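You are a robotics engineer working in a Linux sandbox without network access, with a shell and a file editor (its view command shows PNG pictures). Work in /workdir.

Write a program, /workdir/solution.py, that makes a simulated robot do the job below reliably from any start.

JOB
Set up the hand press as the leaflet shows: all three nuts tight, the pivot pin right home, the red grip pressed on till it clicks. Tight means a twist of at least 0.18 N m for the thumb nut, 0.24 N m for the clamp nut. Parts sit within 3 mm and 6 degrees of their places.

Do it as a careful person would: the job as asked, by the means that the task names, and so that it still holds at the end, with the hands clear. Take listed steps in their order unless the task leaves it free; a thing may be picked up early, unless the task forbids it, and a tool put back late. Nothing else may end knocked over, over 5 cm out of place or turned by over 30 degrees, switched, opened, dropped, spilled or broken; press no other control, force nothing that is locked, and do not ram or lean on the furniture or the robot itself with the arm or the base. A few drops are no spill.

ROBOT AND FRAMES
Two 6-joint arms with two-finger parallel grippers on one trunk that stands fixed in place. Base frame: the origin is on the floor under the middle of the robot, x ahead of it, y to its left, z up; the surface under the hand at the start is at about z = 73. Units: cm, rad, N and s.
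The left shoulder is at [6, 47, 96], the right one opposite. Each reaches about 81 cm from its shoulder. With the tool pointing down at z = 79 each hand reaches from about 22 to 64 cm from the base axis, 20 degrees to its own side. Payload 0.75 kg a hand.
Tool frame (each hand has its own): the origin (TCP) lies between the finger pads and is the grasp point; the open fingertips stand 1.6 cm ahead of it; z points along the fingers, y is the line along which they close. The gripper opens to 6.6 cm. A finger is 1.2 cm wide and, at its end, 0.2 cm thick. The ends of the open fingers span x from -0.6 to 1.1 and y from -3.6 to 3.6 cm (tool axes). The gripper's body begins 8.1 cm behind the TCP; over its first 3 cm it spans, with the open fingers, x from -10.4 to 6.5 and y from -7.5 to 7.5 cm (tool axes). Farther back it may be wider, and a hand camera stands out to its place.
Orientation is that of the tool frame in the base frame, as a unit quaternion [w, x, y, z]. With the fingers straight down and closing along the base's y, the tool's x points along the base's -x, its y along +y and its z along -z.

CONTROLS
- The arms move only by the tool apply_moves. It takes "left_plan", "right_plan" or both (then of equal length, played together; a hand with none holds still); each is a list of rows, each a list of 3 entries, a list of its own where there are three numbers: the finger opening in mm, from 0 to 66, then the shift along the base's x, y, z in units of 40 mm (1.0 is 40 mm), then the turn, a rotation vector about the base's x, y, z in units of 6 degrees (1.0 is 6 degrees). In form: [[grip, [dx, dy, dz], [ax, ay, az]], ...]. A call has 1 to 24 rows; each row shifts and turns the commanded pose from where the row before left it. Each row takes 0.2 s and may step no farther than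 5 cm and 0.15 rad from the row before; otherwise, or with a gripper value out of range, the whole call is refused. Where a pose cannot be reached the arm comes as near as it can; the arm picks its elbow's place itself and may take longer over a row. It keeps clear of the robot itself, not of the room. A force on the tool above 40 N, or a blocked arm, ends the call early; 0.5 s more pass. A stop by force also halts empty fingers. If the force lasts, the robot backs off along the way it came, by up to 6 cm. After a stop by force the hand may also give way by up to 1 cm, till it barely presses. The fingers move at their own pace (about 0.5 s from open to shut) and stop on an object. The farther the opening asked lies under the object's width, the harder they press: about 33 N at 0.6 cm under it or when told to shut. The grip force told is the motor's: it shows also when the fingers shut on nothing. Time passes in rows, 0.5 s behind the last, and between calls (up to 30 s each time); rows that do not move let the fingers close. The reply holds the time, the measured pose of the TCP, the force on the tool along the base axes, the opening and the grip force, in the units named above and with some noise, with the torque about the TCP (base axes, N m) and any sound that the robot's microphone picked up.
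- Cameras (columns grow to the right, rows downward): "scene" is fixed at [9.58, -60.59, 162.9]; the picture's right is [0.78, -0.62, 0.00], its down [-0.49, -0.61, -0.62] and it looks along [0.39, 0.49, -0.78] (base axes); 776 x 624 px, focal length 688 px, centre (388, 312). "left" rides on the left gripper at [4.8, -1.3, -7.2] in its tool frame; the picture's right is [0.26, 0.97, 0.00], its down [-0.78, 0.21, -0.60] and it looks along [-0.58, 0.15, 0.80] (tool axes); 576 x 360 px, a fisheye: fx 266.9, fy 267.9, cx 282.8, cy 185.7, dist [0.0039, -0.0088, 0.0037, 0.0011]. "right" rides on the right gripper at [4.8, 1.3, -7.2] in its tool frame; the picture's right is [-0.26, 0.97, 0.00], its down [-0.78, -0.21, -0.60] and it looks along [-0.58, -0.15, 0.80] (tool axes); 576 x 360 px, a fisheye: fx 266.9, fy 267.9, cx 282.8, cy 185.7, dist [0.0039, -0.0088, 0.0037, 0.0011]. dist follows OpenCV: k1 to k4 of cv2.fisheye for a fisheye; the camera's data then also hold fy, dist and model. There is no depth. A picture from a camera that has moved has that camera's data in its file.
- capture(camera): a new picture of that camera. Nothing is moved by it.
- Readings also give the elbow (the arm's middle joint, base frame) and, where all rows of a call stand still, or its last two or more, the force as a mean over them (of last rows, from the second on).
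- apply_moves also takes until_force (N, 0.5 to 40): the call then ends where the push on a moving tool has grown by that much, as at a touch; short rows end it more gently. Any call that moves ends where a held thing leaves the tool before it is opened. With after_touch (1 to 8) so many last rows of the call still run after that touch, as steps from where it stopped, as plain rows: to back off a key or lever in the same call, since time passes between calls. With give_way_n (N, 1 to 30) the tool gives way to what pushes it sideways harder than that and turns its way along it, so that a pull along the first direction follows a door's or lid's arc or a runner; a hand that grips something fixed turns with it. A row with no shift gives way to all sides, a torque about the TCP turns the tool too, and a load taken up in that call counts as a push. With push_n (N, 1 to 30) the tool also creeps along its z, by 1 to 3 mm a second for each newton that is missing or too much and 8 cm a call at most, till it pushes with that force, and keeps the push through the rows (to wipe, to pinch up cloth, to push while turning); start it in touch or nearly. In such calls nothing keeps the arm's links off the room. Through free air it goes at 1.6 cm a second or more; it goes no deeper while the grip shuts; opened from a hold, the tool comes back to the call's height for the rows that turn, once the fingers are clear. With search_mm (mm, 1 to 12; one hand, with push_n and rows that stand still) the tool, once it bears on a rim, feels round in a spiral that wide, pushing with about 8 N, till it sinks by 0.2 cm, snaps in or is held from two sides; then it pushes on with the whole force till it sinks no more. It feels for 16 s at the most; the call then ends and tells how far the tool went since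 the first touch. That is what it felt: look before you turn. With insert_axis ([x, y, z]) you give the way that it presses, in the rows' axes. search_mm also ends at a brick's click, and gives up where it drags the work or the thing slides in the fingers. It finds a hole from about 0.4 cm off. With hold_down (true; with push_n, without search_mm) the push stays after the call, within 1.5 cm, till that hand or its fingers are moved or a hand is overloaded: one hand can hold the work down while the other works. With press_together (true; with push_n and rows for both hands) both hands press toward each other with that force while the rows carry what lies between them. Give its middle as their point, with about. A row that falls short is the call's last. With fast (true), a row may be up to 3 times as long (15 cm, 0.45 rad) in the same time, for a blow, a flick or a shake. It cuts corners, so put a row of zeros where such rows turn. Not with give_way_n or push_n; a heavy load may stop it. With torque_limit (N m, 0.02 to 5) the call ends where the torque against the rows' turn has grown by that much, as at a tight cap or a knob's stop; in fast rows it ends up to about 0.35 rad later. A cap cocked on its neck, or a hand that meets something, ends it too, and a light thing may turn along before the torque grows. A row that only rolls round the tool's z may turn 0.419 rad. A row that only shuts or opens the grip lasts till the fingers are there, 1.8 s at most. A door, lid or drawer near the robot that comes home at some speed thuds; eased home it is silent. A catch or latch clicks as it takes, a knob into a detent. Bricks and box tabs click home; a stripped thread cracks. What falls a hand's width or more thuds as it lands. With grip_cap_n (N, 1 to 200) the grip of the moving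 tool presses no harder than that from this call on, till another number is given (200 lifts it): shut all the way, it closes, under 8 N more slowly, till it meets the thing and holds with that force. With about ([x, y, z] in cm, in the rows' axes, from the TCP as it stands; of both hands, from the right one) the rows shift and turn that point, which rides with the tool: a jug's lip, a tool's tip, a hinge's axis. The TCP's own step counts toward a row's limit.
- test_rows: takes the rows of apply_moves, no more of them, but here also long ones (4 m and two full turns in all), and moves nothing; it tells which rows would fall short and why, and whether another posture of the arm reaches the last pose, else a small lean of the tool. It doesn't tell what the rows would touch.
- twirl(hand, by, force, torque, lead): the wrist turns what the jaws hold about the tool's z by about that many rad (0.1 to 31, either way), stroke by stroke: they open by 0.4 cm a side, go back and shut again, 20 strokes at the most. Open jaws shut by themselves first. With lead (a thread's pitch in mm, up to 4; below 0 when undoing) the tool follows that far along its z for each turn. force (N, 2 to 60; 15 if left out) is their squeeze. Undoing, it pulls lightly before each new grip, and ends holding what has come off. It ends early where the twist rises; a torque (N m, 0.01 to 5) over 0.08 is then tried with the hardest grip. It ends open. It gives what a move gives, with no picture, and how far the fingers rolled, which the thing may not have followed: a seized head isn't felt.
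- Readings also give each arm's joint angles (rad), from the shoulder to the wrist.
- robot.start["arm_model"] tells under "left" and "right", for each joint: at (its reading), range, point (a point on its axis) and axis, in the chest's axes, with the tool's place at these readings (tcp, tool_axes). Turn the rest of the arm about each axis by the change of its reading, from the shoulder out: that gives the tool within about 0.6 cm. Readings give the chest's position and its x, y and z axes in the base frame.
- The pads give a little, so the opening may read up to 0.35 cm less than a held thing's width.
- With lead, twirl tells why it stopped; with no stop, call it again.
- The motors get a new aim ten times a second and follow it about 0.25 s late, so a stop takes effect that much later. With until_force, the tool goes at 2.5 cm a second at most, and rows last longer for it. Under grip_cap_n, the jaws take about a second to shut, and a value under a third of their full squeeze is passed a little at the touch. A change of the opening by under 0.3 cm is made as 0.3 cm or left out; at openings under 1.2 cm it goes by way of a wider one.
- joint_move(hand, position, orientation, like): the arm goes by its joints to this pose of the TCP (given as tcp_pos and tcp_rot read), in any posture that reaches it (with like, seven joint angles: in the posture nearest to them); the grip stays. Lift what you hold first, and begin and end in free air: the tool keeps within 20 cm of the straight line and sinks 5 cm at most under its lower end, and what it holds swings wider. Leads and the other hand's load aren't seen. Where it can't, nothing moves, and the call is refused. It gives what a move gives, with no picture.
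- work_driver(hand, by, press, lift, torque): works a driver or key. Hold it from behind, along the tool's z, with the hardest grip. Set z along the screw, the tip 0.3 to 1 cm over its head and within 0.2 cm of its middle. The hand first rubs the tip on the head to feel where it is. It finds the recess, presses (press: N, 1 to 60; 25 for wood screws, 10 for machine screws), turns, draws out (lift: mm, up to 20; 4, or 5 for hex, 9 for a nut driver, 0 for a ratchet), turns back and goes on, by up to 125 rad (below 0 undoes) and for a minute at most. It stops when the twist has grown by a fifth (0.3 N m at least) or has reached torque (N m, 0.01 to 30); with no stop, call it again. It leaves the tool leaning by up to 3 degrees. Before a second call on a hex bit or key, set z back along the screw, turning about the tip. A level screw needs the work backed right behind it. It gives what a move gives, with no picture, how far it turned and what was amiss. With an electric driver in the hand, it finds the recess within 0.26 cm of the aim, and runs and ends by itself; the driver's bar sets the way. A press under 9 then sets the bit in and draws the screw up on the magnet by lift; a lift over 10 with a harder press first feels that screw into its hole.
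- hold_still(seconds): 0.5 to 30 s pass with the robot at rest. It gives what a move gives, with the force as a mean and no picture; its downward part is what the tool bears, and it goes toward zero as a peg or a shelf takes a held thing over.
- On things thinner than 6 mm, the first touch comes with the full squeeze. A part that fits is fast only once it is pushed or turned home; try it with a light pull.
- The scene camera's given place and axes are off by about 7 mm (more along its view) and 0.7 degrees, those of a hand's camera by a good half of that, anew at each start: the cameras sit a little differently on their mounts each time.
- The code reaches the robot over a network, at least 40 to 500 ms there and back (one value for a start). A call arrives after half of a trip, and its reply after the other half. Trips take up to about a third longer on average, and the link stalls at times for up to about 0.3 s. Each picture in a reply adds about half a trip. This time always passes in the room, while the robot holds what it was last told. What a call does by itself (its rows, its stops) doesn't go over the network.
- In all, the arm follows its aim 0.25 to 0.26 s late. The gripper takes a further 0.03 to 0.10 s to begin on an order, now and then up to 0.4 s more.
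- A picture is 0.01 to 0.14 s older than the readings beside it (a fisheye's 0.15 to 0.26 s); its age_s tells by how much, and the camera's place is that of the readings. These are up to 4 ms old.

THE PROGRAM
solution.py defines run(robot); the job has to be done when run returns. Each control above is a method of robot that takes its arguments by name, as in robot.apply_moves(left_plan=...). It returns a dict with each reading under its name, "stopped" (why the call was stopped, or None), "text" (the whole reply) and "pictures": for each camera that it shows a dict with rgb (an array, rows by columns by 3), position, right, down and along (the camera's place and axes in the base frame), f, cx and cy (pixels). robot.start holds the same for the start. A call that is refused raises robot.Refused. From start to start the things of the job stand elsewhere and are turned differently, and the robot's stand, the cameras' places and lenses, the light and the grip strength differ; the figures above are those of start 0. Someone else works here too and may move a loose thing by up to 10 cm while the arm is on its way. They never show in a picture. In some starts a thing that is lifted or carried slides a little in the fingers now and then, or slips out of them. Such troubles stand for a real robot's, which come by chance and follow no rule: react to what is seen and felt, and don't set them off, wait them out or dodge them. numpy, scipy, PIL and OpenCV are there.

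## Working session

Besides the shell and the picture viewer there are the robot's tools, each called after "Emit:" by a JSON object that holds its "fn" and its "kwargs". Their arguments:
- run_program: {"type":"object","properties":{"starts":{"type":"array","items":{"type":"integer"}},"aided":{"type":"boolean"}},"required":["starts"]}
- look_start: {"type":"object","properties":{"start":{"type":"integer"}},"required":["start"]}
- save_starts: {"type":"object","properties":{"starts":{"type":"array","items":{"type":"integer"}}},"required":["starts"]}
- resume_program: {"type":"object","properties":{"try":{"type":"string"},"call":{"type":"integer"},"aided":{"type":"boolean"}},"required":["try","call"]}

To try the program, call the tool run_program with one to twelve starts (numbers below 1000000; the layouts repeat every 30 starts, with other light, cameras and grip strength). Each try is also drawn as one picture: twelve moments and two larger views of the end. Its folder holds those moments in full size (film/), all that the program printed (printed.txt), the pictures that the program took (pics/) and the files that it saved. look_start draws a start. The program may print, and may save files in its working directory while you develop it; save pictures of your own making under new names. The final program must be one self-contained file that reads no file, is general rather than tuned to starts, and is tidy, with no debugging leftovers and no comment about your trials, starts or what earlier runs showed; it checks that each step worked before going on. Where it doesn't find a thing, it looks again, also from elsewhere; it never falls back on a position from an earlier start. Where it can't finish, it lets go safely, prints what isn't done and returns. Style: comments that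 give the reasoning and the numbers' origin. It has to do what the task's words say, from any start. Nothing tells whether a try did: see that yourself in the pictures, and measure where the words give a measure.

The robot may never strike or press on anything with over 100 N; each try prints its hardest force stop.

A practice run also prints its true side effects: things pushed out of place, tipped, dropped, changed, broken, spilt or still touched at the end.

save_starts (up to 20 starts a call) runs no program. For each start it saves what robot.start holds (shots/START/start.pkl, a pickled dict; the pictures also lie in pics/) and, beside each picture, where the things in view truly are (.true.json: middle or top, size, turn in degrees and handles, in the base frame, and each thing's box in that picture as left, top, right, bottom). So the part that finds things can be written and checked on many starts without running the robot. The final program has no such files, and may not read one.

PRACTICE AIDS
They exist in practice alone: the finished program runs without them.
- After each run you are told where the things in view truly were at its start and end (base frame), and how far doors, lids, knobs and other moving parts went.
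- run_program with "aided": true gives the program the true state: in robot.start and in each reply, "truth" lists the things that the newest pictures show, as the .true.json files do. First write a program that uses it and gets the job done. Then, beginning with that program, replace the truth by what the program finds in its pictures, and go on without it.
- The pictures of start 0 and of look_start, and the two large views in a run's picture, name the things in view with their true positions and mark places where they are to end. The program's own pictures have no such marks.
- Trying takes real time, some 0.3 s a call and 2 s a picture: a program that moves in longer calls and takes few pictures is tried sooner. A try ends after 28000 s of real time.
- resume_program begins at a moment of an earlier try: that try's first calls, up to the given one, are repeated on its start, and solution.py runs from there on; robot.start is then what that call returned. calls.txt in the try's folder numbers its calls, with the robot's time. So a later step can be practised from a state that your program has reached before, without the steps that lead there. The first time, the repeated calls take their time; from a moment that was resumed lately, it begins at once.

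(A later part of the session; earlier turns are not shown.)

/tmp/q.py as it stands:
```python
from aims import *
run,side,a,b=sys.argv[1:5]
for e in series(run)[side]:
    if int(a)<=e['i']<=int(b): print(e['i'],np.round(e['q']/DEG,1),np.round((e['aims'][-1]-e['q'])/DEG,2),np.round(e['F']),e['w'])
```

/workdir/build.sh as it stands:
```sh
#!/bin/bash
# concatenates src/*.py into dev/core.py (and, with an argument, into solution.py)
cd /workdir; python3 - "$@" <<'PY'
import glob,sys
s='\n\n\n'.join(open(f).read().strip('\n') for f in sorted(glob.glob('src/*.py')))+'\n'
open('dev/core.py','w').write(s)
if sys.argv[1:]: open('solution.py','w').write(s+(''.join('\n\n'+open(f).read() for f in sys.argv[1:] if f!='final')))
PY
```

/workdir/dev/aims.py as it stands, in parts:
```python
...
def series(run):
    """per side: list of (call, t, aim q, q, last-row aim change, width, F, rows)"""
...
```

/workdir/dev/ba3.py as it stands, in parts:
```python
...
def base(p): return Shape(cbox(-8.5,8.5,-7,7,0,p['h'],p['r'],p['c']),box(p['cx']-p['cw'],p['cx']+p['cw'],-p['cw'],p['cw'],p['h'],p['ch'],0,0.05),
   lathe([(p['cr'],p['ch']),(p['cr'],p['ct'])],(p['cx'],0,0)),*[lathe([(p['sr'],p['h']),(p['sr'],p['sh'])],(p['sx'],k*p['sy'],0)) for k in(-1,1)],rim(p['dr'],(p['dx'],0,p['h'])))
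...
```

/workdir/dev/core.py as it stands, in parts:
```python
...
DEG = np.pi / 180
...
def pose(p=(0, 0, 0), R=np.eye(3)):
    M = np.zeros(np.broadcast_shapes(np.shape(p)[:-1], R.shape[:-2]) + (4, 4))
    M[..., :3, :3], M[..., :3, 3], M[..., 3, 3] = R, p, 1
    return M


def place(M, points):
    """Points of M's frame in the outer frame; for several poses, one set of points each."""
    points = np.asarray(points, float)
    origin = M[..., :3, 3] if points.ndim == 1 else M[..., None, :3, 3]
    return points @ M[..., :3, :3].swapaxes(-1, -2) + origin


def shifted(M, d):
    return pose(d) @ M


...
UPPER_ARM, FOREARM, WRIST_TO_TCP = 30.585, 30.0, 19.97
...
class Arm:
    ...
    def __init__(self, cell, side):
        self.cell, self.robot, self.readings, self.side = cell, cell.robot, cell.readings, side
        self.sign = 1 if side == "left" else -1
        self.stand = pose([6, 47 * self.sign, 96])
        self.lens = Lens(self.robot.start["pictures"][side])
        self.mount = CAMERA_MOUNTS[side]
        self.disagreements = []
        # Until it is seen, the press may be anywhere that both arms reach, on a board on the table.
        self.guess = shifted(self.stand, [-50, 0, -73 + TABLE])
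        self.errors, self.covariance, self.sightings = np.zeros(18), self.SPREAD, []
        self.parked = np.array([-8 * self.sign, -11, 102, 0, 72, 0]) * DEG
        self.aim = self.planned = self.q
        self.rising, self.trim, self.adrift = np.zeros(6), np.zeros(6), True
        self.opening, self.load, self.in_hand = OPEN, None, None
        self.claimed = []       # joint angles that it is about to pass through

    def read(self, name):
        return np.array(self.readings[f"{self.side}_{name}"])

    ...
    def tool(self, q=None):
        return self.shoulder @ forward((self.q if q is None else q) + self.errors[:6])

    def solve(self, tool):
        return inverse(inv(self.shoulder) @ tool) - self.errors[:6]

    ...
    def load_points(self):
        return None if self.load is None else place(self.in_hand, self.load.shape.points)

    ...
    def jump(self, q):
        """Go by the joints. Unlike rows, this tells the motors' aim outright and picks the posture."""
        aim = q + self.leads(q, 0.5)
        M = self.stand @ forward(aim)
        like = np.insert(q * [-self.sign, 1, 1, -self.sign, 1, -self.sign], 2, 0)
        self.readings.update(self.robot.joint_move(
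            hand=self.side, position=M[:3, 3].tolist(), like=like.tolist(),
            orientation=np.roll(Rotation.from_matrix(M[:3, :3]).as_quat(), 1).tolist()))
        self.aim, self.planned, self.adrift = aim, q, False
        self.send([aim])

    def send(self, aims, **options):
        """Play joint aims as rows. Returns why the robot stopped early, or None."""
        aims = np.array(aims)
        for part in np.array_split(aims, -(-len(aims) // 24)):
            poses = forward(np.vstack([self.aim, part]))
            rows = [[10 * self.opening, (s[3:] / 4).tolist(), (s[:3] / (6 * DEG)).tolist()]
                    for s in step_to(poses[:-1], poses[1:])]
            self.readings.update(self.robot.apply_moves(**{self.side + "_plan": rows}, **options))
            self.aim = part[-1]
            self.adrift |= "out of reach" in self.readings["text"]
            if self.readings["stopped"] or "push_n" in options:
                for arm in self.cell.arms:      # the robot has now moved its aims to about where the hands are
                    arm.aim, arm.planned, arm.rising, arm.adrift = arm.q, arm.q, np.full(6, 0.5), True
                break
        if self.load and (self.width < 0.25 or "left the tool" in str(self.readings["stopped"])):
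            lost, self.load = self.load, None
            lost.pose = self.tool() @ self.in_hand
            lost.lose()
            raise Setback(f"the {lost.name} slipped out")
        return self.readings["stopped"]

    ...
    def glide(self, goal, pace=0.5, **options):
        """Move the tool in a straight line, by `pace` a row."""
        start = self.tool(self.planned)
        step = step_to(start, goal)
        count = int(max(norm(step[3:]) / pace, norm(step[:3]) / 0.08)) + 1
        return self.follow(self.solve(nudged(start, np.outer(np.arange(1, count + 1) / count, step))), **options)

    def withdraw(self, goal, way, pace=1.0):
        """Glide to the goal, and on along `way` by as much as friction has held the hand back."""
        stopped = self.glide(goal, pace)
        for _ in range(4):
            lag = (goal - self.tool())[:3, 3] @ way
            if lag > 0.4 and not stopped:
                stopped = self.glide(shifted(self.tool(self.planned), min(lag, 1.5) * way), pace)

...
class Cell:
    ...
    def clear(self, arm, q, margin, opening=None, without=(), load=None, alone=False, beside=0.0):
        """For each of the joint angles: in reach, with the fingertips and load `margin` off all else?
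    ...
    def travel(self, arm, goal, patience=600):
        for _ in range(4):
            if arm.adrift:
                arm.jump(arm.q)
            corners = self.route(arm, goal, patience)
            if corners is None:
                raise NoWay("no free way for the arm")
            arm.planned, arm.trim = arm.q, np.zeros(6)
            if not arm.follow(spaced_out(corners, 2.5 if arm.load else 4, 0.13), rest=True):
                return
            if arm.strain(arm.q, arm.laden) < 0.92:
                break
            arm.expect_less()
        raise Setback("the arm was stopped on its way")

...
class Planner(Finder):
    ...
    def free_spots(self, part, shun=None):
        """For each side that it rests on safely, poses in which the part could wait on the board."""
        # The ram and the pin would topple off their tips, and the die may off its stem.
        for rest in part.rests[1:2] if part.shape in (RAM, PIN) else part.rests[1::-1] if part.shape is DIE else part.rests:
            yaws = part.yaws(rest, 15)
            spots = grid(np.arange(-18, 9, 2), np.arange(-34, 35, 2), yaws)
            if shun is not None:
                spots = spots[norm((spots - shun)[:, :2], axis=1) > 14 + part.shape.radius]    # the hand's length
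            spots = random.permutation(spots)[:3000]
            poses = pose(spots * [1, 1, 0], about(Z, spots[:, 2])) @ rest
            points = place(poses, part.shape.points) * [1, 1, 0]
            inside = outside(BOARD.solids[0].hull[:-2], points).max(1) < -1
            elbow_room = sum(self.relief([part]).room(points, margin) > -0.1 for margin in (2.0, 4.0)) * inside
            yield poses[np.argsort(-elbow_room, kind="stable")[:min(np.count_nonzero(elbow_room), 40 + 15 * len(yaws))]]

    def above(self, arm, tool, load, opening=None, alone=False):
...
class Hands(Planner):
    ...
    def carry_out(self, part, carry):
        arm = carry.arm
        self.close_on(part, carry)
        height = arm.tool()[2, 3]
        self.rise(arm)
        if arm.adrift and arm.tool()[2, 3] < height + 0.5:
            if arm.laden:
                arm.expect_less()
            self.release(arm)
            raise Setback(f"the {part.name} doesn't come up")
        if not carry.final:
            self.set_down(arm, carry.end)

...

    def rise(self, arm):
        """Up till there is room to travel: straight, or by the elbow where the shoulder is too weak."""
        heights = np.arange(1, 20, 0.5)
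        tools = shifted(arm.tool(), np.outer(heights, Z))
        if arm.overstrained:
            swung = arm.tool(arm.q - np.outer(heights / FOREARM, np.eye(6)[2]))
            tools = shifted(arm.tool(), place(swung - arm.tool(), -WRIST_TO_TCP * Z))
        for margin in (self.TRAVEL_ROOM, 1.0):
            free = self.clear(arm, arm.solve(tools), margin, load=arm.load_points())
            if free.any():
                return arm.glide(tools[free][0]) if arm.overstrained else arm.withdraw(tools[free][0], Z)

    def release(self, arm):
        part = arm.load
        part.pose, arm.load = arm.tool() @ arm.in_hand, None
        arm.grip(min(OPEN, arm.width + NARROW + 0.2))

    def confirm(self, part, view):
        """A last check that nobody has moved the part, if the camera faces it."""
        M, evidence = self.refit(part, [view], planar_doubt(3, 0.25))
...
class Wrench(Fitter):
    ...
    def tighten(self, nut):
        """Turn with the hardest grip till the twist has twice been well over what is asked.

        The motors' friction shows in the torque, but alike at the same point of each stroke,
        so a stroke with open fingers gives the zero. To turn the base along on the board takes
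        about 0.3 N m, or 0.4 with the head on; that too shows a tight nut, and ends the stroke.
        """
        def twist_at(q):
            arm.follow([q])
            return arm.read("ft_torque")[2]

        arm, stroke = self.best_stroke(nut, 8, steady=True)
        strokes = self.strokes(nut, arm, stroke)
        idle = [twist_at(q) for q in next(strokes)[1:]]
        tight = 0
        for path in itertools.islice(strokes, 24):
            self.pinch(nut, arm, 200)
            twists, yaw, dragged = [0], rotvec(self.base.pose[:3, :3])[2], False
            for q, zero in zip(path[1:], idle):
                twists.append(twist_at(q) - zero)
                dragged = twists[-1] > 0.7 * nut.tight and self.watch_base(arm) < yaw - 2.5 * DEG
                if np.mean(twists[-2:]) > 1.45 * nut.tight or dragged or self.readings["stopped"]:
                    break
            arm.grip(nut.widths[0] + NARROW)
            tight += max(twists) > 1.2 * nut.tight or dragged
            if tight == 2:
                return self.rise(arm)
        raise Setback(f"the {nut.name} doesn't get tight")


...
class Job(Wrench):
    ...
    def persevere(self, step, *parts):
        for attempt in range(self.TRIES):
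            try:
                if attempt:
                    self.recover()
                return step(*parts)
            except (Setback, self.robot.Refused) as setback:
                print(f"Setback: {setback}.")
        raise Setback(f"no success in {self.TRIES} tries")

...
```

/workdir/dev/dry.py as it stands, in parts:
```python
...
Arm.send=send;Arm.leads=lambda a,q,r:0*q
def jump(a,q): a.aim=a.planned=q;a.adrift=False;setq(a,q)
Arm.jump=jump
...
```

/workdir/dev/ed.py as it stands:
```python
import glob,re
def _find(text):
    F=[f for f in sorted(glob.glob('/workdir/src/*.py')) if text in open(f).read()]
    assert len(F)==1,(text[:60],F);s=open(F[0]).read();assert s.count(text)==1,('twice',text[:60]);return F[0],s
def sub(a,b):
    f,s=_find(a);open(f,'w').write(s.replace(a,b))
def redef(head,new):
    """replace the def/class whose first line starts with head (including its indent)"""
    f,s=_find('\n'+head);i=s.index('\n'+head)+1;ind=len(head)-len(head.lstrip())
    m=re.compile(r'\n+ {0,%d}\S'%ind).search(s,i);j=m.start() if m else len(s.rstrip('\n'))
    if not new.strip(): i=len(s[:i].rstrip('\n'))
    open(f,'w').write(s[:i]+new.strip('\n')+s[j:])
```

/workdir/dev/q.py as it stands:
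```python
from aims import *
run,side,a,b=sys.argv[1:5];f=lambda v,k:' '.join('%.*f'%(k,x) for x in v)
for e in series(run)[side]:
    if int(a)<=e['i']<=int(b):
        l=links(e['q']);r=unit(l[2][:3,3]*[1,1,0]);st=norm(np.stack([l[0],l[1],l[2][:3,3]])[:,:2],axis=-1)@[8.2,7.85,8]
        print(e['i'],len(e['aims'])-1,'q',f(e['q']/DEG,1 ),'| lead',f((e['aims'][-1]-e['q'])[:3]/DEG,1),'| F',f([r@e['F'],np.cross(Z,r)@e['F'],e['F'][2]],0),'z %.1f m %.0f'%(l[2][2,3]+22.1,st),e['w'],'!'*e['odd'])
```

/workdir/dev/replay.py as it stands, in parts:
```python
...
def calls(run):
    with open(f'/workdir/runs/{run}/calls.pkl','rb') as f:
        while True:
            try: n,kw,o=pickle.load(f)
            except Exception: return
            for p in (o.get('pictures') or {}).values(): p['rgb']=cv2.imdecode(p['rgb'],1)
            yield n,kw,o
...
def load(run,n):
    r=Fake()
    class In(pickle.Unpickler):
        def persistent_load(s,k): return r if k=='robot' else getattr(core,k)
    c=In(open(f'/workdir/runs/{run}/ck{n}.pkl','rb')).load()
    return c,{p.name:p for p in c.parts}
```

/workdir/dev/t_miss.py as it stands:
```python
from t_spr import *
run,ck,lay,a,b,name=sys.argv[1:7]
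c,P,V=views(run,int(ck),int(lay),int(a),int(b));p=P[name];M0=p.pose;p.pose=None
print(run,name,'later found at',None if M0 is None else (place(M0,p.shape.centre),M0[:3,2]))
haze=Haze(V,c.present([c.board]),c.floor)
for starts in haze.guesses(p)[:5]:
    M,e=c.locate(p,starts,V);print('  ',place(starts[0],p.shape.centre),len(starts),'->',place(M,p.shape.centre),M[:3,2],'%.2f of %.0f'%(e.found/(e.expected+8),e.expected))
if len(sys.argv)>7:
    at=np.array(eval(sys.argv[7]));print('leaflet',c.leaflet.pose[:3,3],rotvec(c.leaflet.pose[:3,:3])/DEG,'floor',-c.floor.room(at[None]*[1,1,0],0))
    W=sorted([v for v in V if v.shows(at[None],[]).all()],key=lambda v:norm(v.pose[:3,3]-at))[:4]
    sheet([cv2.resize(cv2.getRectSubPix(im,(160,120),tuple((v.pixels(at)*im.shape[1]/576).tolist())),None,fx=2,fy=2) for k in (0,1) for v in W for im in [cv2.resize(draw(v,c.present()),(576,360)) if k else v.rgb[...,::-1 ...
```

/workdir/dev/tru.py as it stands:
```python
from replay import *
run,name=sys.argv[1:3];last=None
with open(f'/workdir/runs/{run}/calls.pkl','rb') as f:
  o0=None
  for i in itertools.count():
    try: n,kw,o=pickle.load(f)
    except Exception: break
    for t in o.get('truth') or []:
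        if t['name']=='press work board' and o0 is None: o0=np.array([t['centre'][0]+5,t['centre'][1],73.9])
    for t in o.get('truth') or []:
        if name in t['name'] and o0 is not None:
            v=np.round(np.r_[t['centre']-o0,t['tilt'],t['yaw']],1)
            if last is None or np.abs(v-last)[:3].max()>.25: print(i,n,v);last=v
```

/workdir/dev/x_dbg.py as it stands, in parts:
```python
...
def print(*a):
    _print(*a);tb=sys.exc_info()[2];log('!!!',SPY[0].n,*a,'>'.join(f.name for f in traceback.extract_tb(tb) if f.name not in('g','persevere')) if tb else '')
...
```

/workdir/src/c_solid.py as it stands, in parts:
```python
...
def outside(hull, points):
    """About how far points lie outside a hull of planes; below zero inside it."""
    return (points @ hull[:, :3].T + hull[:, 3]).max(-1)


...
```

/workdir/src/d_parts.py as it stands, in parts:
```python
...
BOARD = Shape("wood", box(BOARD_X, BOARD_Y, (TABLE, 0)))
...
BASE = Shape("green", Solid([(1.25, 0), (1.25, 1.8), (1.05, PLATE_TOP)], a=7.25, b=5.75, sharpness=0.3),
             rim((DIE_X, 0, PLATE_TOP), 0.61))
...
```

```bash
cd /workdir && ./py q.py 043_start126 left 250 257 | cut -c1-150; ./py q.py 043_start126 left 268 273 | cut -c1-150;  ./py q.py 043_start126 left 302 306 | cut -c1-150; grep 'TEXT 255\|TEXT 304' runs/043_start126/log.txt; ./py q.py 043_start128 right 345 369 | cut -c1-150 | awk 'NR%3==1'; ./py tru.py 043_start128 'square spacer' | head -20
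```

```text
250 1 q -22.5 68.0 42.0 -49.1 33.1 49.9 | lead 0.1 -0.8 -0.2 | F -21 -3 7 z 5.1 m 1280 5.59 
251 1 q -22.5 68.1 42.1 -49.3 33.0 50.1 | lead 0.1 -0.6 -0.4 | F -19 -3 6 z 5.0 m 1279 5.59 
252 1 q -22.4 68.4 41.9 -49.9 33.1 50.8 | lead 0.0 -0.6 -0.4 | F -18 -2 6 z 4.8 m 1279 5.59 
253 1 q -22.5 68.9 41.3 -49.6 33.2 50.5 | lead 0.0 -0.8 0.1 | F -21 -2 7 z 4.5 m 1281 5.59 
254 2 q -22.5 69.0 41.2 -49.6 33.1 50.6 | lead 0.0 -0.9 0.1 | F -18 -3 7 z 4.5 m 1281 3.15 
255 7 q -22.4 67.0 43.2 -46.7 34.9 47.3 | lead -0.2 -8.6 -1.1 | F 3 -0 0 z 5.0 m 1272 3.15 !
256 2 q -22.5 66.9 43.3 -46.8 34.4 47.5 | lead 0.0 0.0 -0.2 | F 10 1 -2 z 5.1 m 1272 4.45 
257 8 q -22.4 60.6 41.5 -39.8 39.3 38.5 | lead -0.1 -3.4 2.0 | F -1 -0 -6 z 12.7 m 1272 4.45 
268 1 q -36.9 64.7 46.4 54.2 35.7 -69.8 | lead 0.0 -0.2 -0.9 | F -11 1 5 z 6.6 m 1264 6.54 
269 1 q -36.8 64.9 46.2 54.2 35.6 -69.7 | lead -0.0 -0.2 -0.8 | F -6 0 4 z 6.4 m 1264 6.54 
270 1 q -36.8 65.0 46.3 54.5 35.5 -70.2 | lead -0.0 -0.1 -1.0 | F -8 1 5 z 6.3 m 1264 6.54 
271 1 q -36.8 65.5 46.2 54.3 35.5 -70.0 | lead -0.0 -0.3 -1.0 | F -18 3 6 z 5.8 m 1264 6.54 
272 2 q -36.9 65.5 46.1 54.1 35.3 -70.2 | lead 0.0 -0.3 -0.9 | F -19 2 6 z 5.7 m 1264 0.0 
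273 2 q -36.9 65.7 46.0 54.3 35.6 -70.3 | lead 0.0 -0.5 -0.7 | F -19 3 6 z 5.7 m 1264 5.41 
302 1 q -28.9 68.5 45.6 16.9 19.5 -18.1 | lead 0.1 -0.4 -0.9 | F -20 3 8 z 1.8 m 1275 5.71 
303 2 q -28.9 68.6 45.4 17.0 19.4 -18.4 | lead 0.1 -0.5 -0.7 | F -18 1 5 z 1.8 m 1275 3.16 
304 9 q -28.9 66.5 47.7 15.7 22.1 -17.1 | lead 0.2 -10.8 -0.7 | F 5 1 -1 z 2.2 m 1264 3.16 !
305 2 q -28.9 66.4 47.8 16.3 22.0 -17.4 | lead 0.0 0.0 -0.1 | F -9 2 1 z 2.2 m 1264 4.45 
306 9 q -28.8 57.9 47.1 11.9 29.9 -12.7 | lead 0.1 -3.1 1.4 | F -2 0 -6 z 11.3 m 1260 4.45 
   TEXT 255 stops so far: 1, the hardest at 40 N | stopped in row 6 (left hand): the force on the tool passed its limit at 40 N (the readings are from after the stop); the commanded pose is now the measured one
   TEXT 304 stops so far: 2, the hardest at 40 N | stopped in row 6 (left hand): the force on the tool passed its limit at 40 N (the readings are from after the stop); the commanded pose is now the measured one
346 2 q 49.7 38.7 65.7 -32.0 44.7 48.8 | lead -0.5 0.3 -0.7 | F 2 0 5 z 19.2 m 1113 5.55 
349 2 q 49.2 40.6 67.3 -34.0 41.6 51.3 | lead -0.3 -0.0 -0.4 | F 2 1 4 z 16.7 m 1121 5.55 
352 2 q 49.3 42.6 68.4 -36.3 39.4 54.6 | lead -0.1 -0.2 -0.0 | F 3 0 3 z 14.3 m 1127 5.55 
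355 2 q 49.4 44.6 69.9 -39.2 36.7 58.2 | lead -0.2 -0.1 -0.6 | F 2 2 3 z 11.8 m 1131 5.55 
358 2 q 49.4 47.2 70.4 -41.2 34.6 60.7 | lead -0.4 -0.1 -1.0 | F -7 -1 3 z 9.1 m 1137 5.55 
361 2 q 49.3 49.9 70.0 -44.8 32.6 65.0 | lead -0.3 -0.1 -0.6 | F -1 1 4 z 6.9 m 1146 5.55 
364 2 q 49.3 50.6 70.4 -48.2 31.1 69.0 | lead -0.2 0.4 -0.4 | F -8 -2 8 z 6.4 m 1149 5.55 
367 2 q 49.4 50.3 70.8 -47.6 30.9 68.5 | lead 0.0 1.6 0.0 | F -4 -1 14 z 6.4 m 1146 5.55 
0 start [  14.4    3.4    1.8    0.  -161. ]
131 apply_moves [  14.5    3.    10.7    0.  -161. ]
132 apply_moves [  14.4    3.1   11.3    0.  -161. ]
133 apply_moves [   2.1    3.5    3.7    1.  -165. ]
134 apply_moves [   2.3    4.     4.3    1.  -165. ]
135 apply_moves [   2.2    4.2    3.7    1.  -165. ]
140 apply_moves [   2.1    4.     3.3    1.  -165. ]
143 apply_moves [   2.1    4.     2.9    1.  -165. ]
183 apply_moves [   2.4    6.3    2.7    0.  -178. ]
184 apply_moves [   2.5    8.     2.7    0.  -178. ]
370 apply_moves [   2.1    8.3    2.7    0.  -165. ]
410 apply_moves [   2.1    8.3    8.1    0.  -164. ]
411 apply_moves [  5.   -0.6  22.1   1.  179. ]
412 apply_moves [  4.8  -0.5  20.4   1.  179. ]
417 apply_moves [   4.9   -0.5   19.6    0.  -180. ]
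418 apply_moves [   5.2   -0.7   18.9    1.  -179. ]
419 apply_moves [  5.3  -0.8  18.5   0.  180. ]
427 apply_moves [   5.4   -0.7   18.2    1.  -180. ]
430 apply_moves [   5.3   -0.8   17.7    0.  -180. ]
435 apply_moves [  5.3  -0.9  17.3   0.  180. ]
```

```bash
cd /workdir && grep -H '^!!!' runs/043_start{120,122,128,129,132,135,142,145,133}/log.txt | grep -v 'ram\|die' | sed 's/runs.043_start//;s/log.txt:!!!//;s/Setback: //' | cut -c1-150; ./st 043 'thumb nut' 132 | cut -c1-150
```

```text
120/ 1729 The press is set up. 
122/ 93 the fence isn't between the fingers. fit>fetch>carry_out>close_on
122/ 986 the head slipped out. fit>fetch>carry_out>set_down>hover>travel>follow>send
122/ 1461 the spring sits askew in the fingers. fit>enter>line_up
122/ 1727 The press is set up. 
128/ 369 the spacer isn't between the fingers. fit>fetch>carry_out>close_on
128/ 796 the left thumb nut isn't between the fingers. screw_on>run_down>pinch
128/ 1033 the fingers don't get round the right thumb nut. screw_on>run_down>strokes
128/ 1740 the spring isn't right home. fit
128/ 1948 The press is set up. 
129/ 1667 The press is set up. 
132/ 950 the right thumb nut isn't between the fingers. screw_on>tighten>pinch
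132/ 1993 The press is set up. 
135/ 1435 the pivot pin sits askew in the fingers. fit>enter>line_up
135/ 1553 The press is set up. 
142/ 456 the left thumb nut is no longer where it was. screw_on>fit>fetch>carry_out>close_on>confirm
142/ 2256 The press is set up. 
145/ 1818 The press is set up. 
## 132  screw_on left thumb nut t 445
243 plan   left final 2.45 tilts [18.0 18.0]
267 meas .77 [.3 -1.0 .2 -.3 -.1 0]
271 feed 4 [.2 .2 .3 -.4 .1 .1] J3 50 F [-1.2 1.6 3.4]
273 meas .80 [-.6 -1.6 -.6 -.2 .2 -.1]
283 exam .80 [6.2 .1 .5] T[.1 .0 -.1] t0 base [-.1 0 -.5]
554 exam .76 [0 .1 1.4] T[.0 .0 0] t0 base [.6 -2.7 2.7]
589 twist l [ 0 15 13 19 32 29] base [.7 -2.3 2.7]
601 twist l [ 0 11 20 45] base [.7 -2.3 2.7]
## 132  screw_on right thumb nut t 1039
602 plan   right final 2.45 tilts [30.0 30.0]
623 meas .84 [.1 -.6 1.1 .6 -.5 -.2]
628 feed 5 [-.4 .2 .2 .3 .1 .2] J3 58 F [-12.1 -12.7 1.8]
630 meas .83 [-.1 -1.2 .7 .7 .2 -.6]
640 exam .80 [6.2 .1 .3] T[0 -.1 -.1] t0 base [.7 -2.4 3.0]
927 exam .83 [.2 .3 .6] T[.1 0 -.1] t0 base [.6 -3.1 2.5]
!!! 950 the right thumb nut isn't between the fingers. screw_on>tighten>pinch
958 exam .82 [-.1 .3 .9] T[0 .0 0] t0 base [.7 -2.4 2.8]
989 twist r [ 0  2  1 23 37] base [.8 -2.5 2.6]
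1004 twist r [ 0 24 17  2 36 49] base [.7 -2.3 2.7]
## 132  tighten left thumb nut t 1749
1035 twist l [ 0 13 19 48] base [.5 -2.8 2.8]
1047 twist l [ 0 15 17 42] base [.5 -2.8 2.9]
```

```bash
cd /workdir && ./py q.py 043_start132 right 946 952 | cut -c1-150; ./py q.py 043_start128 left 792 798 | cut -c1-150;./py q.py 043_start128 right 792 798 | cut -c1-150; echo; ./py q.py 043_start128 right 1018 1035 | cut -c1-150; grep -h TEXT runs/043_start128/log.txt | cut -c1-200 | head -3; sed -n '950,952p' runs/043_start132/calls.txt | cut -c1-200
```

```text
946 1 q 42.9 51.7 66.3 -0.1 26.5 0.0 | lead -0.0 -3.0 0.2 | F 21 0 -6 z 5.7 m 1168 3.53 
947 1 q 42.8 51.5 66.7 0.1 26.3 -0.2 | lead 0.0 -3.0 0.2 | F 20 0 -6 z 5.7 m 1166 3.53 
948 1 q 42.7 51.5 67.4 0.6 25.4 -0.8 | lead 0.1 -0.2 -0.5 | F 5 0 4 z 5.4 m 1164 3.53 
949 1 q 42.7 51.9 67.4 0.7 25.4 -0.9 | lead 0.2 -0.3 -0.8 | F -7 1 4 z 4.9 m 1163 3.53 
950 2 q 42.6 51.8 67.5 0.7 25.2 -1.0 | lead 0.2 -0.2 -0.9 | F -4 -1 9 z 5.0 m 1163 3.23 
952 2 q 42.8 51.7 67.5 0.5 25.4 -0.7 | lead 0.1 -0.1 -0.9 | F 5 1 0 z 5.1 m 1163 4.32 
792 1 q -57.3 60.8 47.7 33.2 51.3 -69.6 | lead -0.3 -0.3 -0.2 | F -8 1 4 z 5.6 m 1217 3.59 
793 1 q -57.2 61.0 47.9 33.3 51.0 -69.7 | lead -0.4 -0.3 -0.2 | F -9 2 3 z 5.4 m 1216 3.59 
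794 1 q -57.3 61.2 47.8 33.4 50.3 -70.1 | lead -0.3 -0.3 -0.1 | F 8 -2 2 z 5.3 m 1218 3.59 
795 1 q -57.3 60.8 49.2 34.2 49.3 -70.7 | lead -0.3 -0.5 -0.5 | F 20 -3 4 z 5.0 m 1215 3.59 
796 2 q -57.2 60.5 49.9 34.5 48.9 -71.1 | lead -0.4 -0.2 -1.2 | F 16 -2 3 z 5.0 m 1212 3.12 
797 2 q -57.2 60.5 49.9 34.6 49.1 -71.2 | lead -0.4 -0.2 -1.2 | F -8 1 1 z 5.0 m 1212 4.24 
798 5 q -57.3 56.3 50.6 33.0 52.1 -68.7 | lead -0.3 -2.7 -0.1 | F 24 -3 -5 z 8.9 m 1202 4.22 

1018 13 q 39.5 38.2 90.4 -8.1 28.7 13.7 | lead -0.8 -0.1 -1.4 | F -15 -1 4 z 5.0 m 993 2.41 
1019 13 q 46.3 52.7 61.2 -24.6 70.3 101.2 | lead -0.8 -0.1 -1.7 | F -15 -2 3 z 5.0 m 1094 2.41 
1020 2 q 46.3 52.7 61.2 -24.6 70.4 101.4 | lead -0.8 -0.1 -1.6 | F -7 -1 -1 z 5.1 m 1094 3.51 
1021 13 q 40.5 38.0 90.1 -13.9 30.3 25.4 | lead -1.1 -2.5 -0.9 | F 12 1 -5 z 5.2 m 992 3.51 
1022 12 q 31.2 42.0 82.0 27.5 44.4 -72.7 | lead -1.1 -0.1 -1.8 | F -12 3 2 z 5.4 m 1026 3.51 
1024 1 q 31.1 42.0 82.7 27.8 43.9 -73.3 | lead -1.0 -0.0 -1.3 | F 4 -0 3 z 5.1 m 1022 3.51 
1025 2 q 30.9 42.0 82.8 28.1 43.8 -73.5 | lead -0.8 -0.0 -1.5 | F 4 -2 5 z 5.1 m 1022 2.49 
1026 13 q 37.0 37.9 91.0 5.9 27.8 -13.6 | lead 1.7 0.1 -1.8 | F -2 0 0 z 5.0 m 990 2.43 !
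1027 2 q 37.0 37.9 91.0 5.9 27.8 -13.6 | lead 0.0 0.0 0.0 | F -1 1 -1 z 5.0 m 990 3.53 
1028 9 q 30.1 41.4 80.5 29.1 45.7 -74.2 | lead 0.1 0.5 -0.1 | F -13 2 3 z 6.9 m 1034 3.53 
1030 2 q 30.0 41.7 80.7 28.7 45.9 -74.2 | lead 0.5 1.0 0.5 | F 2 -2 9 z 6.4 m 1032 3.55 
1031 2 q 30.1 41.6 80.8 28.5 45.6 -73.6 | lead 0.9 1.6 0.5 | F 5 -4 15 z 6.4 m 1032 3.57 
1032 2 q 30.3 41.5 80.8 27.5 45.6 -72.7 | lead 1.0 2.2 0.5 | F -1 -3 18 z 6.4 m 1031 3.55 
1033 2 q 30.4 41.5 80.8 27.4 45.5 -72.5 | lead 1.2 2.8 0.5 | F -9 -4 20 z 6.4 m 1031 3.53 
1035 6 q 30.7 38.4 78.1 24.1 51.4 -68.5 | lead 0.2 -2.2 0.5 | F 0 2 -6 z 10.2 m 1027 3.53 
   TEXT 1026 stopped in row 9 (right hand): the held thing left the tool; the commanded pose is now the measured one
   TEXT 1291 the right tool went since the first touch: [0.07, -0.23, -1.08] | stopped in row 3 (right hand): it sank and bears again, or is held from two sides; the commanded pose is now the measured
   TEXT 1572 stopped in row 17 (right hand): the held thing left the tool; the commanded pose is now the measured one
950 1677.2 s apply_moves
951 1678.3 s apply_moves
952 1680.9 s apply_moves
```

```bash
cd /workdir && ./py q.py 043_start128 right 880 1026 | awk '$2>=9' | cut -c1-120 | awk 'NR%5==0' | head -20; cat > dev/t_g.py <<'E'
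from replay import *
import glob
for d in sorted(glob.glob('/workdir/runs/043_*')):
    run=d.split('/')[-1];last={};out=[]
    for i,(n,kw,o) in enumerate(calls(run)):
        if n=='apply_moves' and 'grip_cap_n' in kw:
            s='left' if 'left_plan' in kw else 'right';op=kw[s+'_plan'][0][0]/10;w=o[s+'_gripper_width'];F=o[s+'_grasp_force'];cap=kw['grip_cap_n']
            if op==0 and F<min(cap,20)*.7 or op>0 and abs(w-op)>.25: out.append('%d op%.1f w%.2f F%.0f/%.0f'%(i,op,w,F,cap))
    print(run[-3:],len(out),' | '.join(out[:6]))
E
./py t_g.py
```

```text
907 13 q 40.3 38.7 88.3 -13.0 30.9 23.9 | lead -0.6 -0.4 -1.0 | F -13 -1 4 z 5.4 m 1004 2.43 
918 24 q 31.2 41.3 82.4 27.3 44.5 -72.4 | lead -1.0 -0.2 -1.3 | F -12 3 2 z 5.8 m 1022 3.59 
932 12 q 46.5 51.9 62.3 -24.8 69.5 101.1 | lead -0.6 0.0 -2.2 | F -13 -4 2 z 5.3 m 1090 2.39 
944 12 q 31.1 41.2 82.6 27.8 44.5 -73.1 | lead -0.8 -0.1 -1.6 | F -12 2 3 z 5.8 m 1021 3.59 
956 13 q 39.4 37.8 90.8 -7.8 28.7 12.9 | lead -0.6 -0.3 -1.3 | F -18 -1 6 z 5.0 m 989 2.51 
966 13 q 46.5 52.3 61.8 -24.9 69.8 101.2 | lead -0.7 -0.0 -2.0 | F -13 -3 1 z 5.1 m 1092 2.41 
978 13 q 40.5 37.5 90.4 -13.3 30.5 24.9 | lead -1.0 -2.6 -0.5 | F 12 2 -5 z 5.5 m 989 3.57 
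988 12 q 31.1 41.6 82.6 27.8 44.0 -73.1 | lead -0.9 0.1 -2.1 | F -13 3 2 z 5.5 m 1022 3.51 
1000 13 q 39.4 37.7 91.2 -7.9 28.3 13.4 | lead -0.6 0.1 -1.9 | F -13 -0 3 z 5.0 m 987 2.39 
1009 13 q 46.5 52.0 62.5 -24.7 69.1 101.5 | lead -0.8 0.4 -2.7 | F -12 -3 1 z 5.1 m 1089 2.51 
1021 13 q 40.5 38.0 90.1 -13.9 30.3 25.4 | lead -1.1 -2.5 -0.9 | F 12 1 -5 z 5.2 m 992 3.51 
120 5 303 op0.0 w2.49 F3/5 | 516 op0.0 w2.45 F3/5 | 825 op0.0 w2.50 F3/5 | 1301 op0.0 w3.43 F3/5 | 1372 op0.0 w3.43 F3/5
121 3 638 op0.0 w2.44 F3/5 | 689 op0.0 w2.46 F3/5 | 753 op0.0 w2.46 F3/5
122 2 680 op0.0 w2.46 F3/5 | 1191 op0.0 w3.42 F3/5
123 2 355 op0.0 w2.42 F3/5 | 534 op0.0 w2.51 F3/5
126 2 542 op0.0 w2.41 F3/5 | 980 op0.0 w2.41 F3/5
128 3 947 op0.0 w2.51 F3/5 | 1526 op0.0 w3.59 F3/5 | 1565 op0.0 w3.34 F3/5
129 14 345 op0.0 w2.50 F3/5 | 367 op0.0 w2.51 F2/5 | 380 op0.0 w2.41 F3/5 | 641 op0.0 w2.52 F3/5 | 664 op0.0 w2.50 F3/5 | 795 op0.0 w2.46 F3/5
132 14 355 op0.0 w2.61 F3/5 | 863 op0.0 w2.48 F3/5 | 1304 op0.0 w3.46 F3/5 | 1320 op0.0 w3.43 F3/5 | 1342 op0.0 w3.46 F3/5 | 1349 op0.0 w3.46 F3/5
133 4 525 op0.0 w2.44 F3/5 | 713 op0.0 w2.48 F3/5 | 1346 op0.0 w3.46 F3/5 | 1388 op0.0 w3.44 F3/5
135 1 552 op0.0 w2.42 F3/5
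142 5 569 op0.0 w2.48 F3/5 | 1479 op0.0 w3.42 F3/5 | 1571 op0.0 w3.38 F3/5 | 1639 op0.0 w3.42 F3/5 | 1793 op0.0 w3.38 F3/5
145 9 266 op3.4 w3.12 F1/200 | 494 op0.0 w2.51 F3/5 | 549 op0.0 w2.46 F3/5 | 577 op0.0 w2.51 F3/5 | 614 op0.0 w2.48 F2/5 | 625 op0.0 w2.51 F3/5
```

```bash
cd /workdir && cat > dev/t_g.py <<'E'
from replay import *
for run,I in(('043_start132',(949,950,951,982,983,984)),('043_start128',(795,796,797,1025)),('043_start122',(90,91,92,93)),('043_start145',(264,265,266,267))):
    t=0
    for i,(n,kw,o) in enumerate(calls(run)):
        if i in I and n=='apply_moves':
            s='left' if 'left_plan' in kw else 'right';op=kw[s+'_plan'][0][0]/10;w=o[s+'_gripper_width'];F=o[s+'_grasp_force']
            print(run[-3:],i,s,len(kw[s+'_plan']),'op%.1f w%.2f F%.0f/%s dt %.1f'%(op,w,F,kw.get('grip_cap_n'),o['time_s']-t),o['right_gripper_width'],o[s+'_wrist_force'])
        t=o.get('time_s',t)
        if i>max(I): break
E
./py t_g.py; grep 'TEXT 266' runs/043_start145/log.txt; ./py q.py 043_start145 left 262 268 | cut -c1-150;./py q.py 043_start145 right 262 268 | cut -c1-150; ./st 043 'lay_out' 145; ./st 043 'fence' 122
```

```text
132 949 right 1 op3.5 w3.53 F0/None dt 0.8 3.53 [-6.1, -4.4, 4.5]
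132 950 right 2 op0.0 w3.23 F28/200 dt 5.8 3.23 [-1.8, -3.6, 9.1]
132 951 left 2 op3.5 w3.56 F0/None dt 1.1 3.23 [2.6, -2.1, -3.4]
132 982 right 2 op0.0 w2.41 F27/200 dt 1.2 2.41 [-3.8, -1.4, 4.6]
132 983 right 2 op0.0 w2.38 F27/None dt 1.1 2.38 [-10.6, -12.2, 3.4]
132 984 right 2 op0.0 w2.34 F27/None dt 1.2 2.34 [-10.3, -12.0, 1.2]
128 795 left 1 op3.5 w3.59 F0/None dt 0.8 4.45 [10.9, -17.6, 3.5]
128 796 left 2 op0.0 w3.12 F5/5 dt 5.8 4.45 [8.3, -13.3, 3.4]
128 797 left 2 op4.2 w4.24 F0/200 dt 1.1 4.45 [-4.6, 7.2, 1.4]
128 1025 right 2 op0.0 w2.49 F8/5 dt 1.8 2.49 [3.8, 1.0, 4.7]
122 90 right 1 op4.6 w4.61 F0/None dt 1.1 4.61 [-0.9, -3.1, 3.7]
122 91 right 1 op4.6 w4.61 F0/None dt 1.1 4.61 [-2.9, -5.1, 5.8]
122 92 right 2 op0.0 w0.00 F22/200 dt 1.5 0.0 [-0.5, -0.9, 2.6]
122 93 right 2 op3.3 w3.30 F0/200 dt 1.6 3.3 [-3.1, -4.5, 2.5]
145 264 left 1 op0.0 w2.14 F21/None dt 0.9 6.59 [-12.8, 8.8, 8.8]
145 265 left 1 op0.0 w2.14 F21/None dt 0.8 6.59 [-11.3, 9.4, 11.4]
145 266 left 2 op3.4 w3.12 F1/200 dt 0.8 6.59 [-0.2, 1.3, 2.1]
145 267 left 9 op3.4 w3.49 F0/None dt 2.5 6.59 [-1.5, 0.5, -6.5]
   TEXT 266 stops so far: 1, the hardest at 40 N | stopped in row 1 (left hand): the force on the tool passed its limit at 40 N (the readings are from after the stop); the commanded pose is now the measured one
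262 2 q -36.4 54.2 68.9 -51.8 42.6 -95.5 | lead 0.2 0.1 -1.6 | F -8 -2 5 z 3.4 m 1137 2.14 
263 1 q -36.4 54.4 68.9 -52.1 42.4 -95.2 | lead 0.2 0.4 -1.8 | F -11 -3 7 z 3.2 m 1137 2.14 
264 1 q -36.3 54.6 68.7 -52.2 42.5 -95.2 | lead 0.2 0.5 -1.6 | F -15 -3 9 z 3.2 m 1138 2.14 
265 1 q -36.4 54.6 68.7 -52.5 42.3 -95.0 | lead 0.2 0.7 -1.7 | F -15 -2 11 z 3.2 m 1139 2.14 
266 2 q -36.3 54.8 68.6 -52.8 42.2 -94.7 | lead 0.2 0.5 -1.6 | F -1 1 2 z 3.1 m 1140 3.12 !
267 9 q -36.4 45.0 67.1 -45.4 48.9 -105.1 | lead 0.1 -2.3 0.6 | F -1 -1 -6 z 13.0 m 1125 3.49 
## 145  lay_out t 172
61 plan fence  left park[-14.0 30.0 .0] 2.2 tilts [.0 .0]
85 feed 10 [.4 .5 .1 .6 -.3 3.2] J3 121 F [-7.2 3.5 13.0]
117 feed 23 [-.2 .2 .3 -.4 1.5 -1.4] J3 55 F [-6.0 6.1 4.1]
129 plan spring  left park[-2.0 30.0 .0] 2.12 tilts [60.0 60.0]
155 feed 8 [.0 -.3 .2 2.1 -.3 2.9] J3 106 F [-10.5 .9 11.7]
192 feed 29 [-.6 -.3 .1 -.8 .6 -.5] J3 65 F [-1.5 2.4 4.0]
## 122  fit fence t 262
79 plan   right final 2.2 tilts [42.0 42.0]
!!! 93 the fence isn't between the fingers. fit>fetch>carry_out>close_on
106 survey 4
106 recognise 0 cpu 2 fence [-17.9 -3.5 .6] t0 T[.0 -.1 .0] t0
106 plan   right final 2.2 tilts [42.0 42.0]
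125 meas .84 [-.7 .2 -.4 .4 -.1 .0]
141 feed 16 [-.1 .3 0 -.4 .2 -1.0] J3 93 F [-5.2 -4.4 2.7]
143 meas .90 [0 -.1 0 -.2 .3 .2]
148 feed 4 [.2 .4 .1 .1 .8 1.9] J3 93 F [-9.3 -7.1 8.7]
154 exam .90 [-.4 1.2 1.8] T[.0 0 .0] t0 base [-.1 0 .2]
```

```bash
cd /workdir && cat dev/aims.py; cat > dev/t_g.py <<'E'
from aims import *
for run in('043_start128','043_start120','043_start135'):
  S=series(run)
  for side in S:
    E=S[side];L=np.array([(e['aims'][-1]-e['q'])[[0,2]]/DEG for e in E]);n=25
    print(run[-3:],side,' '.join('%d:%.1f/%.1f'%(E[k]['i'],*np.median(L[k:k+n],axis=0)) for k in range(0,len(E),n)).replace('0.','.'))
E
./py t_g.py
```

```text
from replay import *
def series(run):
    """per side: list of (call, t, aim q, q, last-row aim change, width, F, rows)"""
    S={'left':[],'right':[]};A={}
    with open(f'/workdir/runs/{run}/calls.pkl','rb') as f:
      for i in itertools.count():
        try: n,kw,o=pickle.load(f)
        except Exception: break
        for s in S:
            st=inv(pose([6,47 if s=='left' else -47,96]));Q=lambda p,r:st@pose(p,Rotation.from_quat(np.roll(r,-1)).as_matrix())
            if n=='joint_move' and kw['hand']==s: A[s]=Q(kw['position'],kw['orientation'])
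            if n=='apply_moves' and s+'_plan' in kw and s in A:
                H=[A[s]]
                for r in kw[s+'_plan']: H.append(nudged(H[-1],np.r_[np.array(r[2])*6*DEG,np.array(r[1])*4]))
                A[s]=H[-1];M=Q(o[s+'_tcp_pos'],o[s+'_tcp_rot'])
                if o['stopped'] or 'push_n' in kw: A[s]=M
                S[s].append(dict(i=i,t=o['time_s'],aims=inverse(np.array(H)),q=inverse(M),w=o[s+'_gripper_width'],g=kw[s+'_plan'][0][0],F=o[s+'_wrist_force'],odd=bool(o['stopped'] or 'push_n' in kw)))
    return S
def strain(q):
    e,w,t=links(q);return norm(np.stack([e,w,t[...,:3,3]],-2)[...,:2],axis=-1)@[8.2,7.85,4.3]/1050
if __name__=='__main__':
  import matplotlib
128 left 2:.1/-.1 378:.1/-.2 484:.1/-.6 529:-.1/-.6 557:-.1/-.3 585:-.1/-.7 613:-.1/-.4 641:-.2/-.6 669:-.2/-.4 697:-.2/-.4 726:.0/-.4 754:-.3/-.6 782:-.3/-.2 1034:-.0/-.5 1213:.1/-.0 1349:.2/-.6 1377:-.0/-1.0 1639:.1/.3 1669:.2/.0 1704:.3/-.0 1764:.0/-.4
128 right 4:.1/-.4 75:.0/-.0 104:-.0/.0 132:.1/.1 160:.1/-.5 185:-.1/-.6 213:-.1/-.5 241:-.4/-1.0 269:-.2/-1.3 300:-.4/-.3 329:-.4/-.4 361:-.4/-.5 401:-.6/-.5 430:-.5/-.3 492:-.6/-.8 820:-.7/-.6 856:-.7/-.1 892:-.9/-1.0 924:-.8/-1.2 952:-.8/-1.5 981:-.8/-1.5 1009:-.8/-1.3 1044:.1/-.6 1075:-.0/-.6 1108:.2/-.8 1141:.0/-.8 1174:-.0/-.6 1239:.0/-.8 1267:-.7/-.8 1297:-.1/-.4 1332:.0/-.4 1408:.2/-.5 1437:.2/-.7 1467:.2/-.6 1495:.2/-.5 1525:.2/-.6 1554:.1/-.2 1591:.1/-.6 1622:.0/-.2 1759:.1/-.2 1790:.1/-.4 1825:-.1/-.0 1857:.1/-.6 1888:-.0/-.3 1920:-.0/-.1
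120 left 2:.0/-.3 246:.1/-.4 279:.1/-.8 317:-.0/-1.1 345:-.1/-1.0 373:-.1/-1.0 401:-.1/-.3 428:-.0/-.2 457:-.1/-.1 485:-.1/.1 513:-.2/.3 541:-.1/.2 569:-.0/-.1 988:-.2/.0 1013:.1/.0 1041:-.1/.2 1069:-.2/-.1 1095:.2/-.3 1219:-.0/1.0 1575:.0/-.4
120 right 4:.0/-.2 68:.1/-.5 101:.2/-.7 133:.2/-.4 164:.2/-.8 192:.2/-.8 223:.2/-.9 289:.1/-1.2 603:.1/-1.1 636:.1/-1.1 670:.2/-.6 700:.1/-1.0 728:-.0/-.6 756:-.2/-1.0 784:-.3/-.9 812:-.1/-.7 839:-.3/-.7 867:-.5/-1.0 899:-.4/-1.1 936:-.2/-1.1 964:-.5/-.8 1113:-.6/-.3 1144:-.3/-.6 1176:-.2/-.9 1244:-.3/-.7 1275:-.2/-1.1 1303:-.2/-1.1 1332:-.1/-.9 1361:-.0/-1.1 1389:.1/-1.4 1418:.2/-1.5 1446:.3/-1.7 1478:.3/-1.8 1510:.3/-2.0 1546:.2/-1.8 1579:.1/-.3 1608:-.0/-.3 1644:.2/-.9 1677:-.2/-.2 1708:-.2/-.4
135 left 2:-.0/.2 70:.0/.8 136:-.1/.4 200:.2/.0 269:.1/.1 302:-.0/.4 330:-.0/.3 367:-.0/.2 395:-.1/.0 423:-.1/-.4 451:-.1/-.4 479:-.0/-.7 506:.0/-.7 534:.0/-.6 568:.0/-.4 598:.1/-.5 847:.2/-.7 878:.1/-.9 907:-.0/-.3 938:.3/-.2 970:.0/-.7 1002:.1/-.5 1041:.1/-.7 1070:.1/-.9 1099:.1/-.2 1128:.1/-.1 1156:.1/.8 1185:.2/.3 1213:.3/-.0 1247:.3/-.2 1347:.1/-.4 1554:.1/-.2
135 right 4:-.0/-.2 92:.0/-.8 118:-.2/-.6 190:.1/-.5 227:-.0/-.4 558:-.1/-.1 637:.1/-.8 669:.0/-.6 698:-.1/-1.0 727:-.0/-.9 756:.1/-.7 785:.0/-.6 820:.1/-.6 1217:.1/-.3 1300:-.0/-.7 1334:.0/-.6 1374:.0/-.2 1407:-.0/-.7 1443:.0/-.7 1471:.1/-.9 1508:-.2/.1 1539:.0/-.7
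```

```bash
cd /workdir && cat > dev/t_g.py <<'E'
import aims
from aims import *
src=open('/workdir/dev/aims.py').read().split('def strain')[0]
for nd in (9,3,2):
  exec(src.replace("np.array(r[2])",f"np.round(r[2],{nd})").replace("np.array(r[1])",f"np.round(r[1],{nd})"))
  out=[]
  for run in('043_start128','043_start120'):
    S=series(run)
    for side in S:
        L=np.array([(e['aims'][-1]-e['q'])/DEG for e in S[side]]);out.append(L.std(0)[[0,2,3,4,5]])
  print(nd,*out)
E
./py t_g.py
```

```text
9 [0.21 0.66 0.44 0.45 0.5 ] [0.5  0.97 0.89 1.13 1.66] [0.16 0.75 0.54 0.66 0.59] [0.29 0.85 0.68 0.62 0.66]
3 [0.23 0.66 0.41 0.45 0.52] [0.5  1.06 0.9  1.16 1.67] [0.15 0.64 0.54 0.59 0.52] [0.28 0.79 0.71 0.59 0.68]
2 [0.63 3.3  2.57 1.96 2.54] [1.02 3.71 1.57 2.34 2.34] [2.23 4.26 5.42 3.68 5.56] [0.58 2.8  2.07 2.6  3.17]
```

```bash
cd /workdir && cat > tmp/e4.py <<'E'
from ed import *
sub('''                    arm.aim, arm.planned, arm.rising, arm.adrift = arm.q, arm.q, np.full(6, 0.5), True
''','''                    arm.forget_aim()
''')
sub('''        self.aim = self.planned = self.q
        self.rising, self.trim, self.adrift = np.zeros(6), np.zeros(6), True
''','''        self.forget_aim()
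''')
sub('''    def read(self, name):
''','''    def forget_aim(self):
        """Rows only add to the motors' aim, so the arm reckons it along; `drift` counts the calls since it was known."""
        self.aim = self.planned = self.q
        self.rising, self.trim, self.drift = np.full(6, 0.5), np.zeros(6), np.inf

    def read(self, name):
''')
sub('''        self.aim, self.planned, self.adrift = aim, q, False
''','''        self.aim, self.planned, self.drift = aim, q, 0
''')
sub('''            self.adrift |= "out of reach" in self.readings["text"]
''','''            self.drift += np.inf if "out of reach" in self.readings["text"] else 1
''')
sub('''            if arm.adrift:
                arm.jump(arm.q)
''','''            if arm.drift > 60:      # by then the reckoning is about 3 mm out
                arm.jump(arm.q)
''')
sub('''        height = arm.tool()[2, 3]
        self.rise(arm)
        if arm.adrift and arm.tool()[2, 3] < height + 0.5:
''','''        height = arm.tool()[2, 3]
        self.rise(arm)
        if self.readings["stopped"] and arm.tool()[2, 3] < height + 0.5:
''')
redef('    def rise(','''    def rise(self, arm):
        """Straight up, till there is room to travel.

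        Far out, friction may read as the robot's limit of 40 N and stop that. Then the shoulder
        lifts alone. Where it is too weak, the elbow does.
        """
        heights, shoulder, elbow = np.arange(1, 20, 0.5), np.eye(6)[1] / (UPPER_ARM + FOREARM), np.eye(6)[2] / FOREARM
        for joint in [elbow] if arm.overstrained else [None, shoulder, shoulder]:
            shifts = np.outer(heights, Z) if joint is None else place(
                arm.tool(arm.q - np.outer(heights, joint)) - arm.tool(), -WRIST_TO_TCP * Z)
            tools = shifted(arm.tool(), shifts)
            for margin in (self.TRAVEL_ROOM, 1.0):
                free = tools[self.clear(arm, arm.solve(tools), margin, load=arm.load_points())]
                if len(free):
                    arm.withdraw(free[0], Z) if joint is None else arm.glide(free[0])
                    break
            if not self.readings["stopped"]:
                return
''')
sub('''            inside = outside(BOARD.solids[0].hull[:-2], points).max(1) < -1
''','''            inside = outside(BOARD.solids[0].hull[:-2], points).max(1) < -1
            for share in (0, 0.5):      # if the base has been drawn aside, its way back stays free
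                inside &= outside(BASE.solids[0].hull[:-2], points - share * self.base.pose[:3, 3]).min(1) > 2
''')
sub('''            tight += max(twists) > 1.2 * nut.tight or dragged
            if tight == 2:
''','''            tight += 1 if max(twists) > 1.6 * nut.tight or dragged else 0.5 * (max(twists) > 1.2 * nut.tight)
            if tight >= 2:
''')
sub('''"""Turn with the hardest grip till the twist has twice been well over what is asked.''','''"""Turn with the hardest grip till the twist has twice been far over what is asked, or four times over it.''')
E
PYTHONPATH=dev python3 tmp/e4.py && ./build.sh && sed -i 's/a.adrift=False/a.drift=0/' dev/dry.py && grep -n adrift src/* dev/*.py; grep -n 'def outside' -A6 src/c_solid.py; grep -n '^BASE\|^BOARD ' -A2 src/d_parts.py; python3 - <<'E'
import pickle
f=open('/workdir/runs/043_start120/calls.pkl','rb')
for i in range(12):
    n,kw,o=pickle.load(f);print(n,'stopped' in o,end='; ')
E
(./py t_miss.py 043_start142 146 22 147 240 die & ./py t_miss.py 043_start133 1648 13 1653 1676 ram; wait)
```

```text
dev/x_lift.py:6:    if a.adrift: a.jump(a.q)
66:def outside(hull, points):
67-    """About how far points lie outside a hull of planes; below zero inside it."""
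68-    return (points @ hull[:, :3].T + hull[:, 3]).max(-1)
69-
70-
71-def passage(hull, starts, steps):
72-    """The multiples of `steps` at which lines enter and leave a hull."""
10:BOARD = Shape("wood", box(BOARD_X, BOARD_Y, (TABLE, 0)))
11-DROP = Shape("motley", box((-70, BOARD_X[0] - 3.5), (-70, 70), (TABLE - 1, TABLE)))     # where the table has ended
12-HOLDERS = Shape("wood", box((2.2, 5.8), (-34.8, -31.2), (0, 4)), rim(RAM_HOLDER, 0.73),
--
16:BASE = Shape("green", Solid([(1.25, 0), (1.25, 1.8), (1.05, PLATE_TOP)], a=7.25, b=5.75, sharpness=0.3),
17-             rim((DIE_X, 0, PLATE_TOP), 0.61))
18-POSTS = Shape("steel", box((4.5, 6.5), (-1, 1), (PLATE_TOP, COLUMN_TOP), 0.05),
start True; joint_move True; apply_moves True; joint_move True; apply_moves True; joint_move True; apply_moves True; capture True; joint_move True; apply_moves True; joint_move True; apply_moves True; 043_start133 ram later found at (array([ 16.19, -36.47,   1.03]), array([0.93, 0.13, 0.34]))
   [ 14.67 -36.8    1.03] 2 -> [ 16.58 -36.76   0.22] [0.97 0.12 0.21] 0.47 of 118
   [6.67 6.8  5.38] 1 -> [7.48 6.83 4.57] [0. 0. 1.] 0.16 of 63
   [-23.33  38.     4.58] 1 -> [-26.3   37.88   3.67] [-0.  0.  1.] 0.17 of 94
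   [ 14.67 -32.4    4.58] 1 -> [ 14.   -32.05   3.68] [-0.  0.  1.] 0.19 of 125
   [-23.33  40.4    3.68] 1 -> [-22.13  40.47   3.68] [ 0. -0.  1.] 0.15 of 88
043_start142 die later found at (array([-24.14,   7.81,   0.12]), array([ 0.38,  0.92, -0.12]))
   [-23.73   8.4    0.39] 8 -> [-23.81   8.13   0.39] [-1.   -0.01 -0.  ] 0.71 of 183
   [  3.87 -36.4    2.05] 7 -> [  4.24 -37.07   1.25] [0. 0. 1.] 0.45 of 85
   [20.27 -3.2   0.35] 6 -> [20.34 -4.1   0.59] [-0.42  0.91  0.  ] 0.00 of 0
```

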